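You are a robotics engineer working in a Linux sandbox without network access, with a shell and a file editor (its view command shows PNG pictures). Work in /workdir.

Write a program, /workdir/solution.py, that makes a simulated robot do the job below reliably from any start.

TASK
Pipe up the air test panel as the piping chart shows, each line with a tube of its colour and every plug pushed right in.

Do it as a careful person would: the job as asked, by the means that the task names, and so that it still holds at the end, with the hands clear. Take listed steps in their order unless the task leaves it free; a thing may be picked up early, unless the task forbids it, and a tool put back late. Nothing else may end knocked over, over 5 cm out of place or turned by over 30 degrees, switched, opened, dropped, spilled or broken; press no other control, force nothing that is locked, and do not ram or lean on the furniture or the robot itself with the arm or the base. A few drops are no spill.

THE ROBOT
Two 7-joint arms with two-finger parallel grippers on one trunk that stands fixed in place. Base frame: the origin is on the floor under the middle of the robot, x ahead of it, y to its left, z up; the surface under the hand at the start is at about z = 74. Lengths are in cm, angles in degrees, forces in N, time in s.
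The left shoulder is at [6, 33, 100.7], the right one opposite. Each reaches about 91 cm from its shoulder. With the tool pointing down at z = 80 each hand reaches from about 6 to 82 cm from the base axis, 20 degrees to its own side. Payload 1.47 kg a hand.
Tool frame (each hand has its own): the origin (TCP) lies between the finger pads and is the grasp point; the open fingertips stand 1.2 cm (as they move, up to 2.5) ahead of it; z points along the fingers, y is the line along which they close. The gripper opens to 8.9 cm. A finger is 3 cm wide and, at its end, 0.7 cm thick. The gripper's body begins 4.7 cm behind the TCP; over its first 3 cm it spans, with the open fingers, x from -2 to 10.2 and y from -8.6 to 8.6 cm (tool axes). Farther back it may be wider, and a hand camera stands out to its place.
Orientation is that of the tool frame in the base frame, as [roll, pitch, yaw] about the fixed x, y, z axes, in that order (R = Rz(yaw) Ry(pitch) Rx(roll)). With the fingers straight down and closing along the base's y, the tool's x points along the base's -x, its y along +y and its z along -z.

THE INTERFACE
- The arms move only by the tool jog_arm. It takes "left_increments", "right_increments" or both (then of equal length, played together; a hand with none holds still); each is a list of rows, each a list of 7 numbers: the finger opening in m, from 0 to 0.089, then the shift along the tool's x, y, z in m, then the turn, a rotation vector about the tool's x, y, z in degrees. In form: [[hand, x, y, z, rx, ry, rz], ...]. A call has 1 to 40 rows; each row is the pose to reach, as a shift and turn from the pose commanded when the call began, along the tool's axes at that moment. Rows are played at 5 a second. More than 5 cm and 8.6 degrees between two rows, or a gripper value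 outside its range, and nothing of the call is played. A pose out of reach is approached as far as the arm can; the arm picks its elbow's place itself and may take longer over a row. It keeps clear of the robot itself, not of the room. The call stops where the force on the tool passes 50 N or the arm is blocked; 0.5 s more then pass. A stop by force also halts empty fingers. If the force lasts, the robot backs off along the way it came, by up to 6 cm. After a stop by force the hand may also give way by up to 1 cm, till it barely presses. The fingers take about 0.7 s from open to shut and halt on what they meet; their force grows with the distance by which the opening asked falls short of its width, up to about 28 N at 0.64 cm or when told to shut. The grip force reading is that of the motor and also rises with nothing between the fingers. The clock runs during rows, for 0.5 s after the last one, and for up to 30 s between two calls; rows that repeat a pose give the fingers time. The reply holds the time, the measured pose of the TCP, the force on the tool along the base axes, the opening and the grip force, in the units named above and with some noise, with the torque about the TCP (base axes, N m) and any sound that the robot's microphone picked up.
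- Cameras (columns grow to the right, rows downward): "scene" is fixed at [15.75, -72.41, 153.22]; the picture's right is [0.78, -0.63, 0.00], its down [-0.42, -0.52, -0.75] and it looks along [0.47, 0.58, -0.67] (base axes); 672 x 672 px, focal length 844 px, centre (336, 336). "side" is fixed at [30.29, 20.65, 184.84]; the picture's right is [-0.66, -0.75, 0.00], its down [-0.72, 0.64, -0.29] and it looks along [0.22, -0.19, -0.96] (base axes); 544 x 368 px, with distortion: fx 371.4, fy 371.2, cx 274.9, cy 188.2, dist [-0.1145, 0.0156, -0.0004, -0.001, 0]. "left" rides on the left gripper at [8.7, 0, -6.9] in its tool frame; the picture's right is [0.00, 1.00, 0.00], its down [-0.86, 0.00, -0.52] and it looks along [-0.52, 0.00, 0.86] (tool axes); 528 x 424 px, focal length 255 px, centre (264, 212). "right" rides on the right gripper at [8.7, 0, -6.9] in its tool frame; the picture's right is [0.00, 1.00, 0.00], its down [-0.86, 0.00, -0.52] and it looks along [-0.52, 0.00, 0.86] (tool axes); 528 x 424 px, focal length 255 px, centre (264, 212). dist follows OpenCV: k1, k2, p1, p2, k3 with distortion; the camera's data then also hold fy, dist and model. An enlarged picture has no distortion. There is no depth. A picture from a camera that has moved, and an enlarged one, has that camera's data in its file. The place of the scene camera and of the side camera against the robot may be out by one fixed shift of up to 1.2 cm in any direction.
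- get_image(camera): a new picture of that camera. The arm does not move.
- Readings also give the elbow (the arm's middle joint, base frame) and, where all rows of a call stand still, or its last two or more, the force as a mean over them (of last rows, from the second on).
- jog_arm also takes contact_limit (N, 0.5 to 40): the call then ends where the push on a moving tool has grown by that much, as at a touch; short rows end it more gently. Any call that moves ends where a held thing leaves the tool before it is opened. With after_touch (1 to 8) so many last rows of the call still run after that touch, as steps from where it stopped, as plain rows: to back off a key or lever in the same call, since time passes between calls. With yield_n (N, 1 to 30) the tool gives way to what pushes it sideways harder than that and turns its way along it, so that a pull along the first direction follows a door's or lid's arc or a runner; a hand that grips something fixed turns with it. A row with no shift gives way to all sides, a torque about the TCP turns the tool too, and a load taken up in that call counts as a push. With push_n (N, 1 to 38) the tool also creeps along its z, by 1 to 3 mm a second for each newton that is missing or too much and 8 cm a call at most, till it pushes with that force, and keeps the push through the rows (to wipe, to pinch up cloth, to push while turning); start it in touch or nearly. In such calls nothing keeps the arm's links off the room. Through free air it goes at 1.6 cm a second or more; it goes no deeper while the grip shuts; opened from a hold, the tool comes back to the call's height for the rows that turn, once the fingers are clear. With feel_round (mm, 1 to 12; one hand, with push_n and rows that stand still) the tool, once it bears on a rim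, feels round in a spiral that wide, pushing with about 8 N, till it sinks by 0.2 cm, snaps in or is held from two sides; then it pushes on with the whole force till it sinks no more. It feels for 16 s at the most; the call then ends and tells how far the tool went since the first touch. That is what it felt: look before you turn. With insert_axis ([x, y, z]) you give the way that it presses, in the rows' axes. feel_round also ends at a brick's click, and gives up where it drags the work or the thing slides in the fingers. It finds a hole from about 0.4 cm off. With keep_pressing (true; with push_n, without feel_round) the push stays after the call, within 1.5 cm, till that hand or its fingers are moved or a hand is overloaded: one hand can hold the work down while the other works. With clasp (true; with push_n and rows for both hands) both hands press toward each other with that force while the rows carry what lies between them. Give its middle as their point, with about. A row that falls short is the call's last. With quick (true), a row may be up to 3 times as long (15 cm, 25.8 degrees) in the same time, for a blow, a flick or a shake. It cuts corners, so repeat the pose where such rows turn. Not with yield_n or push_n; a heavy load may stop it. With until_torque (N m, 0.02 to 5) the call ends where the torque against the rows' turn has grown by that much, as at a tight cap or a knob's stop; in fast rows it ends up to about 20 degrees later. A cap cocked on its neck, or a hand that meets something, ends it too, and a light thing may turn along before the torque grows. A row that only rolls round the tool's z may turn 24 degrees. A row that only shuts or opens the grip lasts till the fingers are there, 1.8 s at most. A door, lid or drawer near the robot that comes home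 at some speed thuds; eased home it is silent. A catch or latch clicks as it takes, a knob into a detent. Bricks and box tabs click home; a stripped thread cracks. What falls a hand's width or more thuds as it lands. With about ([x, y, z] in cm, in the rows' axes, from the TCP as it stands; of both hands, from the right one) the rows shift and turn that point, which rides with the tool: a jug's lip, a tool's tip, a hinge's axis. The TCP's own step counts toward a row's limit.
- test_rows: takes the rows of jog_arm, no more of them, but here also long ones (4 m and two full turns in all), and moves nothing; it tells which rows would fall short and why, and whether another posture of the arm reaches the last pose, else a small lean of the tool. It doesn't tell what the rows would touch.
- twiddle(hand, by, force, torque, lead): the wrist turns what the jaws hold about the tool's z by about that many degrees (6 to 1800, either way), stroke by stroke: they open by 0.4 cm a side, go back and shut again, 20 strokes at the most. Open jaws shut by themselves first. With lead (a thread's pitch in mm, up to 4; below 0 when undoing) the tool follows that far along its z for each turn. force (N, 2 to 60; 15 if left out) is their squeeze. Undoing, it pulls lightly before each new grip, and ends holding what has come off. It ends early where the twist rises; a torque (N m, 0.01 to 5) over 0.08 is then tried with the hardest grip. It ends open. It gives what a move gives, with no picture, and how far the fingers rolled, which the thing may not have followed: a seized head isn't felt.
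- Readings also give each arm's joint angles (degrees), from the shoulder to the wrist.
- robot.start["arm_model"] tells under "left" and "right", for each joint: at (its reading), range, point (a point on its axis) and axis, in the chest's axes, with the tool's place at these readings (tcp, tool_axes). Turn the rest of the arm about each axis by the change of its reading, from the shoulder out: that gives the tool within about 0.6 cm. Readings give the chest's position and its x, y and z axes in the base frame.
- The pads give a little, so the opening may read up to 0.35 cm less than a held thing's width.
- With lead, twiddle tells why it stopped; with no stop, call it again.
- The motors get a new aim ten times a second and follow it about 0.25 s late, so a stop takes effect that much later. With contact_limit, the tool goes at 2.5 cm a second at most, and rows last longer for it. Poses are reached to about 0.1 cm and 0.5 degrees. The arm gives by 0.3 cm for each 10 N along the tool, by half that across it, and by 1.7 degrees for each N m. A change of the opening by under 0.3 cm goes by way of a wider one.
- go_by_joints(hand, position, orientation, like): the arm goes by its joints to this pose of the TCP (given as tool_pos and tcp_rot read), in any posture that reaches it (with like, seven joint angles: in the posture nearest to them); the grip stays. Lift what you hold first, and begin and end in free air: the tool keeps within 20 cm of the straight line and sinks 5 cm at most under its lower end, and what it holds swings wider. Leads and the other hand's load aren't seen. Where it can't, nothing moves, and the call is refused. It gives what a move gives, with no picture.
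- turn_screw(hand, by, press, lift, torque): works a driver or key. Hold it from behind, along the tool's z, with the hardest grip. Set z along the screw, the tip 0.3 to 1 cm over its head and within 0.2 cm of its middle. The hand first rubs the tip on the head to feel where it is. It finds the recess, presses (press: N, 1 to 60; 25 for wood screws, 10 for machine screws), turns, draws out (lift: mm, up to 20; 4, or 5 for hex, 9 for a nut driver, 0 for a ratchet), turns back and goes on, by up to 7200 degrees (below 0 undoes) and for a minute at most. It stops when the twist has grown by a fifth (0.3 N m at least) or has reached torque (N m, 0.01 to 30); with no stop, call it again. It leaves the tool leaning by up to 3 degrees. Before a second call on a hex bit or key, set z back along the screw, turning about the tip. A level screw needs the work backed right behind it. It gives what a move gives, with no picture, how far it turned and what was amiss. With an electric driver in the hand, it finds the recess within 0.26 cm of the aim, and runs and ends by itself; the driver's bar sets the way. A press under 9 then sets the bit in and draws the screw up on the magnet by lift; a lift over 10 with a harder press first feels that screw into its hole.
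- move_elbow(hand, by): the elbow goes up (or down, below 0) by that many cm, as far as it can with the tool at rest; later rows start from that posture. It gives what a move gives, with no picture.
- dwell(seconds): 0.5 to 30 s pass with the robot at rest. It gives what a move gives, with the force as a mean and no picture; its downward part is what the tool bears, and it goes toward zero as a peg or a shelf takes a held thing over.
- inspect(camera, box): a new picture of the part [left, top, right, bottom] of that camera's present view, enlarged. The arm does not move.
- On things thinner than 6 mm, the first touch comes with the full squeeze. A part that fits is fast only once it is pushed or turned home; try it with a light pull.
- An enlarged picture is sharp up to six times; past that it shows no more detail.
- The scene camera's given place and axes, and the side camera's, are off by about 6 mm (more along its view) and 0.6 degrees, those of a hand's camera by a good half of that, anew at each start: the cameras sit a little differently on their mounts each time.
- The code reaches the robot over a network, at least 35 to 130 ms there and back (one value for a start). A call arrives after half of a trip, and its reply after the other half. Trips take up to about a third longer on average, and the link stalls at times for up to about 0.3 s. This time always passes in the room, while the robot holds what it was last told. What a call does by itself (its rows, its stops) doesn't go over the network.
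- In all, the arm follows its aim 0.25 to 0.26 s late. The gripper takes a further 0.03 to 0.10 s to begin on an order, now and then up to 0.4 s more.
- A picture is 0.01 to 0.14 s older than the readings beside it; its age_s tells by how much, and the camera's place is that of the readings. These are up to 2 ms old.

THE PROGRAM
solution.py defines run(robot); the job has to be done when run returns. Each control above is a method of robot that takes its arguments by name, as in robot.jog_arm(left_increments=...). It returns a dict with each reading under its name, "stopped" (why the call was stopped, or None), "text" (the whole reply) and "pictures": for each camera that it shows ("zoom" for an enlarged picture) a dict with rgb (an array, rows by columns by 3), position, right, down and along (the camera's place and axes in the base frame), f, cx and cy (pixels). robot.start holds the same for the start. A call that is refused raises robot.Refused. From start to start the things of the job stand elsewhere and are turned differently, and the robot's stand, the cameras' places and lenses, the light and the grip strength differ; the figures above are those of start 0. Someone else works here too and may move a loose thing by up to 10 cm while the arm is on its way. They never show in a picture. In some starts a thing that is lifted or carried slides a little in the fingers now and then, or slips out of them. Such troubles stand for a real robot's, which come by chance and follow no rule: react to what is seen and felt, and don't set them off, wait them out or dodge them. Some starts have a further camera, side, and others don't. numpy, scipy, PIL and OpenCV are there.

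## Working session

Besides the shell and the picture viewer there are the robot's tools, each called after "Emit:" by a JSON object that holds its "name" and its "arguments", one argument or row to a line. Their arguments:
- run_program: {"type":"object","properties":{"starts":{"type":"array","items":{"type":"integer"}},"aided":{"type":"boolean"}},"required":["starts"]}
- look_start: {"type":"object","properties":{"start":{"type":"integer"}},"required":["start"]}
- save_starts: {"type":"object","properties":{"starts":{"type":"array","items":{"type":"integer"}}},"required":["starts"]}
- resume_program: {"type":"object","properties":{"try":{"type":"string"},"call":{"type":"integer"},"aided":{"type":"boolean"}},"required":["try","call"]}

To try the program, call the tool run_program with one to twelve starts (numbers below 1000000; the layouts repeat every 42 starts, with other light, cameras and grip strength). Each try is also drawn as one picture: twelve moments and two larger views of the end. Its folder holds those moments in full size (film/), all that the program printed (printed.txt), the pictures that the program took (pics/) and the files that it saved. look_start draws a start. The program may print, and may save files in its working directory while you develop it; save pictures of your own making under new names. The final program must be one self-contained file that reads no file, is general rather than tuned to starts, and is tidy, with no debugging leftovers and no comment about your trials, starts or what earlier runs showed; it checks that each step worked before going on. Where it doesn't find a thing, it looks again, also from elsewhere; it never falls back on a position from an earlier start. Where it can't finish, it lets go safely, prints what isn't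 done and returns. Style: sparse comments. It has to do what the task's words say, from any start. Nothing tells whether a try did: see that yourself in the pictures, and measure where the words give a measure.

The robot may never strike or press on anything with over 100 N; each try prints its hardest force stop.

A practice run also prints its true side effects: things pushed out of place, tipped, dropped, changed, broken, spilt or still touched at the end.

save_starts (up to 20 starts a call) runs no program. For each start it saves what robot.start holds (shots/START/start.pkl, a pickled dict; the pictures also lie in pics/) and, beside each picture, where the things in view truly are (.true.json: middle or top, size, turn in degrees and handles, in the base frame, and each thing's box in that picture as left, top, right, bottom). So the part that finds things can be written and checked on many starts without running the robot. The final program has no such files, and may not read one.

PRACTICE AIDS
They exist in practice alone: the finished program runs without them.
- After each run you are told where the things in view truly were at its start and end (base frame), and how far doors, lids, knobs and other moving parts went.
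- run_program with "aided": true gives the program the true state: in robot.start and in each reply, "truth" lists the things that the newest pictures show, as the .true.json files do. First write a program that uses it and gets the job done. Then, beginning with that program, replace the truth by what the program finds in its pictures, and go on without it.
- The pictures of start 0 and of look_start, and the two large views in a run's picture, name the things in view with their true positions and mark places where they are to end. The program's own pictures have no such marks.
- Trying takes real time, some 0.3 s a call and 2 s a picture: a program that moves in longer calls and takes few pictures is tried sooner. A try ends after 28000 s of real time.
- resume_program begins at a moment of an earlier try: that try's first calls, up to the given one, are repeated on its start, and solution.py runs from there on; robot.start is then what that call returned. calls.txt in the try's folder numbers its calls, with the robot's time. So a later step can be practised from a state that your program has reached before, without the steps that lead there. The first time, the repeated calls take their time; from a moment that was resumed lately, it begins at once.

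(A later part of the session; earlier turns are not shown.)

View /tmp/a.png

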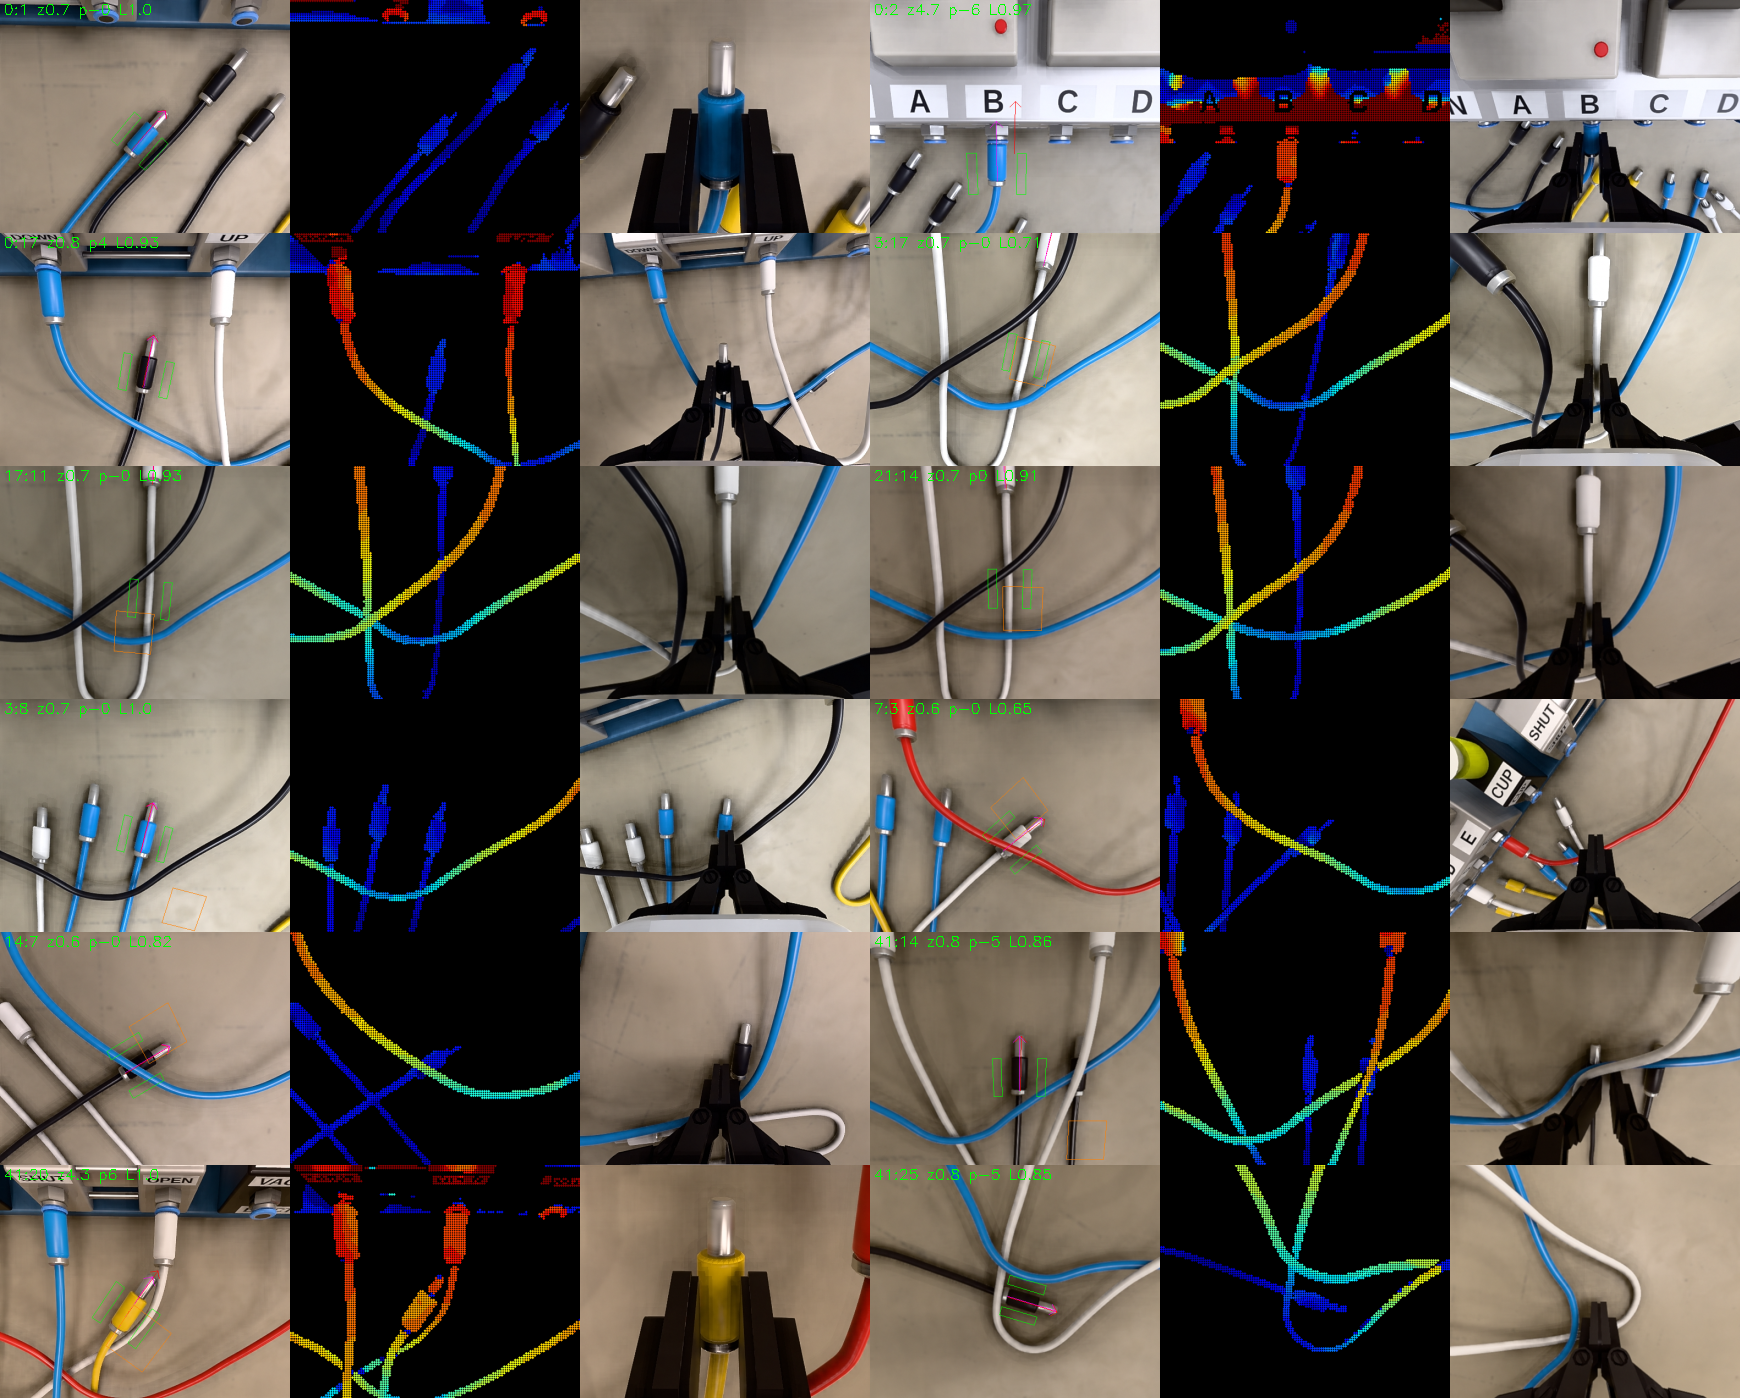

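```bash
cd /workdir && wc -l src/*.py && cat src/a_base.py
```

```text
  281 src/a_base.py
  160 src/b_panel.py
  318 src/c_sight.py
  258 src/d_grip.py
  449 src/e_job.py
 1466 total
"""Pipes up the air test panel. Lengths are in cm, angles in degrees, forces in N."""
from collections import Counter
from contextlib import suppress
from functools import lru_cache
from itertools import product

import cv2
import numpy as np
from scipy.ndimage import gaussian_filter
from scipy.optimize import least_squares
from scipy.spatial import cKDTree
from scipy.spatial.transform import Rotation
import pickle, time, traceback  #DBG
np.set_printoptions(precision=2, suppress=True, linewidth=200, legacy='1.25')  #DBG
LOG = []  #DBG
def log(*a):  #DBG
    if LOG: print(*a, file=LOG[0], flush=True)  #DBG

# The piping chart, and the ports by their distance to the right of the regulator's.
CHART = (
    ("black", "REGULATOR OUT", "VALVE IN"),
    ("white", "PRESS UP", "VALVE A"),
    ("blue", "PRESS DOWN", "VALVE B"),
    ("white", "VALVE C", "GATE OPEN"),
    ("blue", "VALVE D", "GATE SHUT"),
    ("red", "VALVE E", "EJECTOR AIR"),
    ("yellow", "CUP", "EJECTOR VAC"),
)
PORTS = {
    "REGULATOR OUT": 0.0, "PRESS DOWN": 9.0, "PRESS UP": 20.0, "VALVE IN": 28.5, "VALVE A": 32.9,
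    "VALVE B": 37.3, "VALVE C": 41.7, "VALVE D": 46.1, "VALVE E": 50.5, "CUP": 57.0,
    "GATE SHUT": 63.0, "GATE OPEN": 70.0, "EJECTOR VAC": 76.0, "EJECTOR AIR": 80.5,
}
COLOURS = ("black", "white", "blue", "red", "yellow")
MATERIALS = COLOURS + ("metal",)
TABLE_Z, TABLE_DEPTH = 74.0, 33.0
PORT_HEIGHT, ARCH_HEIGHT, CARRY_HEIGHT = 4.8, 4.2, 8.0

# A plug along its axis, from the middle of its coloured sleeve: collar, sleeve, metal stem.
REAR, SLEEVE, TIP = -1.7, 1.3, 2.9
COLLAR_R, SLEEVE_R, STEM_R, TUBE_R = 0.62, 0.7, 0.4, 0.3
RADII = {"sleeve": SLEEVE_R, "stem": STEM_R, "tube": TUBE_R}
TUBE_LENGTH = 39.5
TRAIL = 15.0  # how far a tube's free end lags behind the end that is led along

FINGER_REACH, FINGER_HALF_WIDTH, FINGER_THICK, WIDE_OPEN = 2.5, 1.5, 0.7, 8.9
CAMERA_PLACE = np.array([8.7, 0.0, -6.9])
CAMERA_AXES = np.array([[0, 1, 0], [-0.856, 0, -0.517], [-0.517, 0, 0.856]]).T
CLEAR_BOX = np.array([120, 0, 408, 232])  # the part of a hand camera's view that the fingers leave free
TILT, MOST_YAW = 15.0, 125.0
UP = np.array([0.0, 0.0, 1.0])


class Stuck(Exception):
    """The job cannot go on."""


# ---------------------------------------------------------------- geometry

def vec(*values):
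    return np.array(values, float)


def norm(v):
    return np.linalg.norm(v, axis=-1)


def unit(v):
    return v / (norm(v)[..., None] + 1e-12)


def ramp(x, low, high):
    return np.clip((x - low) / (high - low), 0, 1)


def wrap(angle):
    return (angle + 180) % 360 - 180


def mesh(*ranges):
    return np.stack(np.meshgrid(*ranges, indexing="ij"), -1).astype(float)


def disc(radius):
    return cv2.getStructuringElement(cv2.MORPH_ELLIPSE, (2 * int(radius) + 1,) * 2)


def direction(yaw, pitch=0.0):
    yaw, pitch = np.broadcast_arrays(np.radians(yaw), np.radians(pitch))
    return np.stack([np.cos(yaw) * np.cos(pitch), np.sin(yaw) * np.cos(pitch), np.sin(pitch)], -1)


def bearing(v):
    return np.degrees(np.arctan2(v[1], v[0]))


def euler(order, angles):
    return Rotation.from_euler(order, angles, degrees=True).as_matrix()


def turn_of(matrix):
    return Rotation.from_matrix(matrix).as_rotvec(degrees=True)


def turned(rotvec):
    return Rotation.from_rotvec(rotvec, degrees=True).as_matrix()


def heading_axes(yaw, pitch=0.0):
    """Columns: ahead, left and up of something that points this way."""
    return euler("yz", [-pitch, yaw])


def attitude(yaw=0.0, tilt=TILT, roll=0.0):
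    """Fingers down and leaning ahead by tilt; at roll 0 the camera is on the leading side."""
    return heading_axes(yaw, tilt) @ np.diag([1.0, -1, -1]) @ euler("z", roll)


def climb(score, start, moves):
    """The nearest peak of score, reached by ever finer combinations of these moves."""
    moves = mesh(*[(0, -1, 1)] * len(moves)).reshape(-1, len(moves)) @ moves
    for scale in (1, 0.4, 0.16):
        for _ in range(8):
            best = score(start + scale * moves).argmax()
            start = start + scale * moves[best]
            if best == 0:
                break
    return start


def sample(image, pixels, outside=0.0):
    pixels = np.asarray(pixels, np.float32) - 0.5
    shape = pixels.shape[:-1]
    flat = pixels.reshape(-1, 2)
    grid = np.resize(flat, (-(-len(flat) // 256), 256, 2))
    out = cv2.remap(image, grid[..., 0], grid[..., 1], cv2.INTER_LINEAR,
                    borderMode=cv2.BORDER_CONSTANT, borderValue=(outside,) * 4)
    return out.reshape(-1, *image.shape[2:])[:len(flat)].reshape(shape + image.shape[2:])


class View:
    """A picture with its camera; mount is the camera's offset from where it is said to be."""

    def __init__(self, picture, mount=np.zeros(6)):
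        self.rgb = picture["rgb"]
        self.f = picture["f"]
        self.centre = vec(picture["cx"], picture["cy"])
        self.said = (np.array(picture["position"], float),
                     np.array([picture[k] for k in ("right", "down", "along")], float).T)
        self.remount(mount)

    def remount(self, mount):
        place, axes = self.said
        self.place = place + axes @ mount[:3]
        self.axes = axes @ turned(mount[3:])

    def depth(self, points):
        return (points - self.place) @ self.axes[:, 2]

    def project(self, points):
        local = (np.asarray(points) - self.place) @ self.axes
        return self.centre + self.f * local[..., :2] / np.maximum(local[..., 2:], 0.1)

    def shows(self, points, margin=0):
        pixels = self.project(points)
        return ((pixels > margin) & (pixels < vec(*self.rgb.shape[1::-1]) - margin)).all(-1)

    def on_level(self, pixels, z):
        """Where the rays through these pixels meet a level plane."""
        rays = (pixels - self.centre) / self.f @ self.axes[:, :2].T + self.axes[:, 2]
        return self.place + rays * (z - self.place[2]) / np.minimum(rays[..., 2:], -0.01)


# ---------------------------------------------------------------- arms

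class Hand:
    def __init__(self, robot, side):
        self.robot, self.side = robot, side
        self.sign = 1 if side == "left" else -1
        self.shoulder = vec(6, 33 * self.sign, 100.7)
        self.mount = np.zeros(6)
        self.heard = ""
        self.read(robot.start)
        self.rebase()
        self.opening = min(self.gap, WIDE_OPEN)

    def read(self, reply):
        side = self.side
        self.pos = vec(*reply[side + "_tool_pos"])
        self.rot = euler("xyz", reply[side + "_tcp_rot"])
        self.gap = reply[side + "_finger_gap"]
        self.force = vec(*reply.get(side + "_mean force", reply[side + "_contact_force"]))
        self.elbow = vec(*reply[side + "_elbow"])  #DBG
        self.stopped = reply["stopped"]
        self.heard += str(reply.get("heard") or "")
        self.reply = reply  #DBG
        extra = {k: str(v)[:160] for k, v in reply.items() if v is not None and not k.startswith(('left_', 'right_', 'chest', 'left joints', 'right joints', 'stopped in', 'text', 'pictures', 'clock', 'truth', 'arm_model', 'stops so', 'hardest'))}  #DBG
        log('    .', reply['clock'], side[0], self.pos, reply[side + '_tcp_rot'], 'F', self.force, 'gap', self.gap, 'el', self.elbow[1], np.round(reply[side + '_joint angles']).astype(int), ('EXTRA ' + str(extra)) if extra else '')  #DBG

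    def rebase(self):
        self.aim_pos, self.aim_rot = self.pos.copy(), self.rot.copy()

    def follow(self, poses, opening=None, step=3.0, hold=0, free=True, **options):
        """Jogs through (position, rotation) poses; False if the arm was stopped on the way."""
        if opening is not None:
            self.opening = opening
        path, (pos, rot) = [], (self.aim_pos, self.aim_rot)
        for to_pos, to_rot in poses:
            turn = turn_of(to_rot @ rot.T)
            count = int(max(norm(to_pos - pos) / step, norm(turn) / 7.5)) + 1
            path += [(pos + (to_pos - pos) * k / count, turned(turn * k / count) @ rot)
                     for k in range(1, count + 1)]
            pos, rot = to_pos, to_rot
        path += path[-1:] * hold
        for first in range(0, len(path), 40):
            part = path[first:first + 40]
            rows = [[self.opening / 100, *((p - self.aim_pos) @ self.aim_rot / 100),
                     *turn_of(self.aim_rot.T @ r)] for p, r in part]
            options[self.side + "_increments"] = np.array(rows).tolist()
            self.read(self.robot.jog_arm(**options))
            self.aim_pos, self.aim_rot = part[-1]
            short = (norm(self.pos - self.aim_pos) > 0.5
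                     or norm(turn_of(self.rot.T @ self.aim_rot)) > 1.5)
            if self.stopped or (free and short):
                self.rebase()
            if self.stopped:
                return False
        return True

    def move(self, pos=None, rot=None, **options):
        pose = (self.aim_pos if pos is None else pos, self.aim_rot if rot is None else rot)
        return self.follow([pose], **options)

    def wrist(self, pos, rot):
        return pos - 24.7 * rot[:, 2] - self.shoulder

    def stretch(self, pos, rot):
        """The share of the arm's reach that this pose takes."""
        return norm(self.wrist(pos, rot)) / 69.5

    def reaches(self, pos, rot):
        """Not too far, and not so near that the elbow would fold out to the wall on the left."""
        wrist = self.wrist(pos, rot)
        return self.stretch(pos, rot) < 1 and wrist[0] > 11 and norm(wrist[:2]) > 21 + 8 * ramp(-wrist[1], 0, 20)

    def travel(self, pos, rot):
        """An empty hand's long move through free air, ending with the elbow upright."""
        swing = bearing(self.wrist(pos, rot))
        like = [-self.sign * swing, 10, 0, 125, 0, 35, self.sign * wrap(bearing(rot[:, 0]) - swing)]
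        try:
            self.read(self.robot.go_by_joints(
                hand=self.side, position=pos.tolist(), like=[float(a) for a in like],
                orientation=Rotation.from_matrix(rot).as_euler("xyz", degrees=True).tolist()))
            self.rebase()
        except self.robot.Refused:
            log('travel refused', pos, traceback.format_exc()[-300:])  #DBG
            self.move(pos, rot)

    def camera_pose(self, place, rot):
        """The tool pose that puts the camera at this place."""
        return place - rot @ CAMERA_PLACE, rot

    def picture(self, box=None):
        if box is None:
            reply = self.robot.get_image(camera=self.side)
        else:
            reply = self.robot.inspect(camera=self.side, box=[int(round(b)) for b in box])
        self.heard += str(reply.get("heard") or "")
        if reply.get('heard'): log('EXTRA in picture', reply['heard'])  #DBG
        view = View(next(iter(reply["pictures"].values())), self.mount)
        Hand.count = getattr(Hand, 'count', 0) + 1; view.n = Hand.count; view.truth = reply.get('truth')  #DBG
        if LOG: pickle.dump(dict(n=view.n, side=self.side, mount=self.mount, gap=self.gap, pos=self.pos, rot=self.rot, truth=view.truth, tag=traceback.extract_stack()[-4:-1].__repr__()), LOG[1]); LOG[1].flush()  #DBG
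        return view

    def look_at(self, point, zoom):
        local = ((point - self.pos) @ self.rot - CAMERA_PLACE) @ CAMERA_AXES - self.mount[:3]
        half = vec(264, 212)
        middle = np.clip(half + 255 * local[:2] / local[2], half / zoom, 2 * half - half / zoom)
        return self.picture([*(middle - half / zoom), *(middle + half / zoom)])
```

```bash
cd /workdir && cat src/d_grip.py
```

```text
# ---------------------------------------------------------------- what is in the way

class Line:
    """A line of the chart, with its ports from left to right."""

    def __init__(self, panel, colour, *ports):
        self.panel, self.colour, self.ports = panel, colour, ports
        self.left, self.right = (PORTS[port] for port in ports)
        self.filled = []
        half, angles = (self.right - self.left) / 2, np.linspace(0, np.pi, 60)
        depth = np.sqrt((TUBE_LENGTH / 2) ** 2 - (1.08 * half) ** 2)
        self.arch = panel.before(self.left + half - half * np.cos(angles), 3 + depth * np.sin(angles), ARCH_HEIGHT)

    @property
    def done(self):
        return len(self.filled) == 2

    def seated(self, port):
        pose = np.r_[self.panel.before(PORTS[port], SLEEVE, PORT_HEIGHT), self.panel.yaw, 0]
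        return Plug(self.colour, pose, port=port)

    def spans(self, along):
        return self.left < along < self.right

    def within(self, point):
        """How far inside the arch that the finished tube makes a point lies; below 0 outside."""
        outline = np.r_[self.arch, self.arch[[-1, 0]] + 30 * self.panel.inward][:, :2]
        return cv2.pointPolygonTest(outline.astype(np.float32), point[:2].tolist(), True)

    def traps(self, point, port):
        """Whether a plug at this point would have to be lifted out over the arch that lies on its tube."""
        return not self.spans(PORTS[port]) and self.within(point) > 0


class Move:
    """A loose plug and the port that it is to go into."""

    def __init__(self, plug, line, port):
        self.plug, self.line, self.port = plug, line, port
        self.side = 1 if port == line.ports[1] else -1
        self.far_end = line.left if self.side > 0 else line.right
        self.landing = PORTS[port] - TRAIL * self.side


class Plan:
    """What lies on the table and what hangs over it, as points."""

    # Corners of the fingers, their linkage and the camera, in the tool frame.
    HULL = np.concatenate([mesh(x, y, [z]).reshape(-1, 3) for x, y, z in (
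        ((-1.5, 1.5), (-2.3, 2.3), FINGER_REACH), ((-1.5, 1.5), (-3.6, 3.6), -1.5),
        ((-2, 2), (-6.6, 0, 6.6), -4.2), ((-4, 4), (-7, 7), -7), ((6, 8, 10.2), (-3, 3), -4.7))])

    def __init__(self, sight, lines):
        self.sight, self.panel = sight, sight.panel
        self.done = [line for line in lines if line.done]
        self.looks = []
        traced = []
        for line in self.done:
            left, right = (line.seated(port) for port in line.ports)
            cost, path, _ = sight.trace(left, [right], ARCH_HEIGHT)[1][0]
            log('   arch', line.ports, round(cost, 1))  #DBG
            if cost < 15:
                line.arch = path
                traced.append(path)
        for path in traced:
            sight.pass_over(path, TUBE_R, [sight.view_of(path[0])])
        seated = [line.seated(port) for line in lines for port in line.filled]
        for plug in seated:
            sight.pass_over(np.array([plug.point(SLEEVE), plug.point(REAR + SLEEVE_R)]), SLEEVE_R, sight.views)
        self.stubs = np.reshape([plug.point(ahead) for plug in seated for ahead in np.arange(-6, 1.1, 0.5)], (-1, 3))
        grid = self.panel.before(*mesh(np.arange(-19, 100, 0.25), np.arange(0, TABLE_DEPTH, 0.25)).T, 0.5)
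        self.clouds = {name: np.concatenate([grid[sight.share(name, grid) > 0.5]]
                                            + [line.arch for line in self.done if line.colour == name] * 4)
                       for name in MATERIALS}

    def add_look(self, close, centre):
        self.looks.append(centre)
        for name, new in close.clouds().items():
            old = self.clouds[name]
            new = new[self.panel.local(new)[1] > 0]
            self.clouds[name] = np.r_[old[norm((old - centre)[:, :2]) > 8], new[norm((new - centre)[:, :2]) < 8]]

    def looked_at(self, point):
        return any(norm((point - centre)[:2]) < 5.5 for centre in self.looks)

    def clutter(self):
        return np.concatenate(list(self.clouds.values()))

    def onto_tube(self, colour, point):
        """The middle of the tube of this colour next to a point, or None."""
        cloud = self.clouds[colour]
        for radius in (1.3, 0.7):
            near = cloud[norm((cloud - point)[:, :2]) < radius]
            if len(near) < 5:
                return None
            point = vec(*near[:, :2].mean(0), np.median(near[:, 2]))
        return point

    def traps(self, point, port):
        return any(line.traps(point, port) for line in self.done)

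    def allows(self, hand, pos, rot):
        """Whether the hand can be here, clear of the panel, of the wall and of what is plugged in."""
        along, back, height = self.panel.local(pos + self.HULL @ rot.T)
        skyline = np.select([along < -18, back < -14, back < -3.2, back < -0.7, back < 0.3], [99, 40, 11.8, 7.4, 6], -1)
        x, y, z = ((self.stubs - pos) @ rot).T
        give = 1.2 * np.maximum(self.panel.local(self.stubs)[1] - 3, 0) - 0.6
        width = np.interp(z, (-4.2, -1.5, FINGER_REACH), (6.6, 3.6, 2.3))
        pressed = (abs(x) < 2) & (abs(y) < width - give) & (z < FINGER_REACH + SLEEVE_R)
        return hand.reaches(pos, rot) and (height > skyline).all() and not pressed.any()


# ---------------------------------------------------------------- where to take hold

class Grip:
    """A way to take hold of a plug by its sleeve, its stem or its tube, so far ahead of its middle."""

    HOVER = 1.7
    SIDESTEPS = mesh(np.arange(-5, 5.1, 0.5), np.arange(-5, 5.1, 0.5), [0]).reshape(-1, 3)

    def __init__(self, plan, hand, part, ahead, point, yaw, tilt=0.0, pitch=0.0):
        self.hand, self.part, self.ahead, self.point, self.yaw, self.tilt = hand, part, ahead, point, yaw, tilt
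        self.radius = RADII[part]
        self.rot = attitude(yaw, tilt + pitch)
        self.entry, self.target, self.heading = np.zeros(3), None, yaw

        depth = 0.65 + 0.02 * abs(pitch) if part == "sleeve" else 1.0
        around = (plan.clutter() - point) @ heading_axes(yaw)
        around = around[(norm(around[:, :2]) < 8) & (around[:, 2] > -depth - 0.15)]
        self.overhead = around[around[:, 2] > 1.5]
        beside = around[(around[:, 2] <= 1.5) & (abs(around[:, 0]) < FINGER_HALF_WIDTH + 0.1), 1]
        gaps = np.outer([1, -1], beside) - self.radius
        rooms = vec(*(np.sort(np.r_[gap[gap > 0.3], 2, 2, 2])[2] - 0.05 for gap in gaps))
        left, right = np.clip(rooms - FINGER_THICK - 0.15, 0.2, 0.75)
        self.opening = 2 * self.radius + left + right
        self.cost = 8 * np.maximum(FINGER_THICK + 0.3 - rooms, 0).sum() + 0.3 * (1.5 - left - right)
        self.rooms = rooms  #DBG

        rise = FINGER_HALF_WIDTH * np.sin(np.radians(tilt))
        ends = point + heading_axes(yaw, pitch) @ vec(0, (left - right) / 2, rise - depth)
        ends[2] = max(ends[2], plan.panel.table + 0.1 + FINGER_HALF_WIDTH * abs(self.rot[2, 0]))
        self.pos = ends - FINGER_REACH * self.rot[:, 2]
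        self.cost += (abs(yaw) / 200 + tilt / 50 + hand.stretch(self.pos, self.rot)
                      + 2 * ramp(-hand.sign * point[1], 0, 25))
        if abs(yaw) > MOST_YAW or not plan.allows(hand, self.pos, self.rot):
            self.cost = np.inf

    def find_entry(self, plan, port=None):
        """Finds where fingers and plug can pass between the tubes that hang overhead."""
        x, y, _ = np.moveaxis(self.overhead - self.SIDESTEPS[:, None], -1, 0)
        hit = (abs(x) < FINGER_HALF_WIDTH + 0.5) & (abs(y) < self.radius + FINGER_THICK + 0.3)
        if self.part == "sleeve":
            hit |= (x > 0) & (x < TIP + 0.5 - self.ahead) & (abs(y) < STEM_R + 0.4)
        costs = 0.4 * norm(self.SIDESTEPS) + 10 * ramp(hit.sum(1), 1, 12)
        least = np.inf
        for k in np.argsort(costs):
            if costs[k] >= least:
                break
            entry = heading_axes(self.yaw) @ self.SIDESTEPS[k]
            cost = costs[k] + (9 if port and plan.traps(self.point + entry, port) else 0)
            if cost < least and plan.allows(self.hand, self.pos + entry + self.HOVER * UP, self.rot):
                least, self.entry = cost, entry
        self.cost += least

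    def __repr__(self):  #DBG
        return f'<{self.part} {"shift" if self.target else "DIRECT"} {self.hand.side} {self.point} y{self.yaw:.0f} t{self.tilt} open{self.opening:.1f} a{self.ahead:.1f} rooms{self.rooms} entry{self.entry[:2]} c{self.cost:.1f}>'  #DBG


def cheapest(grips, finish, failed):
    """The best of some grips, to whose costs finish adds, or None."""
    best, least = None, np.inf
    for grip in grips:
        grip.cost += 3 * sum(norm(grip.point - spot) < 1.5 for spot in failed)
    for grip in sorted(grips, key=lambda grip: grip.cost)[:20]:
        if grip.cost < least:
            finish(grip)
        if grip.cost < least:
            best, least = grip, grip.cost
    return best


def direct_grip(plan, hands, move, failed):
    """The best grip with which the plug can be plugged in."""
    plug, panel, grips = move.plug, plan.panel, []
    for hand, tilt, (ahead, cost) in product(hands, (TILT, 22.0, 30.0), ((-0.3, 0), (-0.8, 0.6))):
        if hand.reaches(panel.port(move.port) + vec(-2, 0, 2), attitude(panel.yaw, tilt)):
            ahead += 0.02 * (tilt - TILT)
            grips.append(Grip(plan, hand, "sleeve", ahead, plug.point(ahead), plug.yaw, tilt, plug.pitch))
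            grips[-1].cost += cost + 2 * ramp(-hand.sign * panel.port(move.port)[1], 0, 25)
    return cheapest(grips, lambda grip: grip.find_entry(plan, move.port), failed)


def shifting_grip(plan, hands, move, failed, unseen_cost):
    """The best grip with which the plug can be drawn to a better place, with the pose to go to."""
    plug, grips = move.plug, []
    places = [("sleeve", -0.3, plug.point(-0.3), plug.yaw), ("stem", 3.1, plug.point(3.1), plug.yaw)]
    tube = [plan.onto_tube(plug.colour, point) for point in plug.tube[:32]]
    for k in range(2, len(tube) - 2, 2):
        if all(point is not None for point in tube[k - 2:k + 3]):
            places.append(("tube", REAR - 0.7 * k - 0.4, np.mean(tube[k - 1:k + 3], 0), bearing(tube[k - 1] - tube[k + 2])))
    for (part, ahead, point, heading), hand, turn in product(places, hands, (0, 180)):
        for tilt in (0.0,) if part == "tube" else (0.0, TILT):
            grip = Grip(plan, hand, part, ahead, point, wrap(heading + turn), tilt)
            grip.heading = heading
            grip.cost += 0.1 * abs(ahead) + (0 if plan.looked_at(point) else unseen_cost)
            grips.append(grip)
    spots, headings, costs = resting_places(plan, move)

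    def finish(grip):
        grip.find_entry(plan)
        start = grip.point + grip.entry
        yaws = np.clip(grip.yaw + wrap(headings - grip.heading), -MOST_YAW, MOST_YAW)
        reached = grip.heading + yaws - grip.yaw
        goals = spots + grip.ahead * direction(reached)
        totals = costs + abs(wrap(reached - headings)) / 30 + norm(goals - start) / 12 + abs(yaws - grip.yaw) / 90
        totals += 6 * ramp(plan.panel.local(goals)[1], TABLE_DEPTH - 2, TABLE_DEPTH + 4)
        for k in np.argsort(totals)[:150]:
            rot = attitude(yaws[k], grip.tilt)
            pos = vec(*goals[k, :2], plan.panel.table + grip.radius + 0.1) + rot @ grip.rot.T @ (grip.pos - grip.point)
            crosses = any(line.within(point) * np.sign(line.within(start)) < 0.5
                          for line in plan.done for point in np.linspace(start, goals[k], 5)[1:])
            if not crosses and plan.allows(grip.hand, pos, rot):
                grip.target = pos, rot
                grip.cost += totals[k]
                grip.spot = (spots[k], headings[k], costs[k])  #DBG
                return
        grip.cost = np.inf

    return cheapest(grips, finish, failed)


def resting_places(plan, move):
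    """Spots and headings in which the plug might be laid, and what speaks against each."""
    plug, panel = move.plug, plan.panel
    along, back, turn = mesh(np.arange(-6, 87, 1.5), np.arange(6, 22, 1.5), np.arange(-60, 61, 20)).reshape(-1, 3).T
    spots, headings = panel.before(along, back, SLEEVE_R), panel.yaw + turn
    clutter = plan.clutter()
    own = np.r_[plug.tube[:20], [plug.point(ahead) for ahead in np.arange(REAR, TIP, 0.5)]]
    clutter = clutter[cKDTree(own[:, :2]).query(clutter[:, :2])[0] > 0.9]
    body = spots + np.multiply.outer([-1.5, 0, 1.5], direction(headings))
    shift = norm(spots - plug.middle)
    costs = shift / 12 + 5 * (shift < 2.5) + abs(along - PORTS[move.port]) / 15
    for high, weight in ((False, 8), (True, 3)):
        points = clutter[(clutter[:, 2] > panel.table + 2.2) == high]
        costs += weight * ramp(cKDTree(points[:, :2]).query(body[..., :2], distance_upper_bound=4)[0].min(0), 3.5, 0.8)
    for line in plan.done:
        if not line.spans(PORTS[move.port]):
            costs += 8 * ramp(vec(*map(line.within, spots[::7])), -2.5, 2).repeat(7)
    if move.line.filled:
        # With one end plugged in, the tube springs back unless it is left close to its own shape.
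        spread = (along - move.far_end) * move.side
        costs += 6 * ramp(back, 9, 15) + 6 * ramp(abs(spread - 12), 3, 9) + abs(turn + 3.2 * spread * move.side) / 20
    elif plug.mate:
        spread = (along - panel.local(plug.mate.middle)[0]) * move.side
        costs += 2 * ramp(spread, 4, 0) + abs(turn) / 60
    return spots, headings, costs
```

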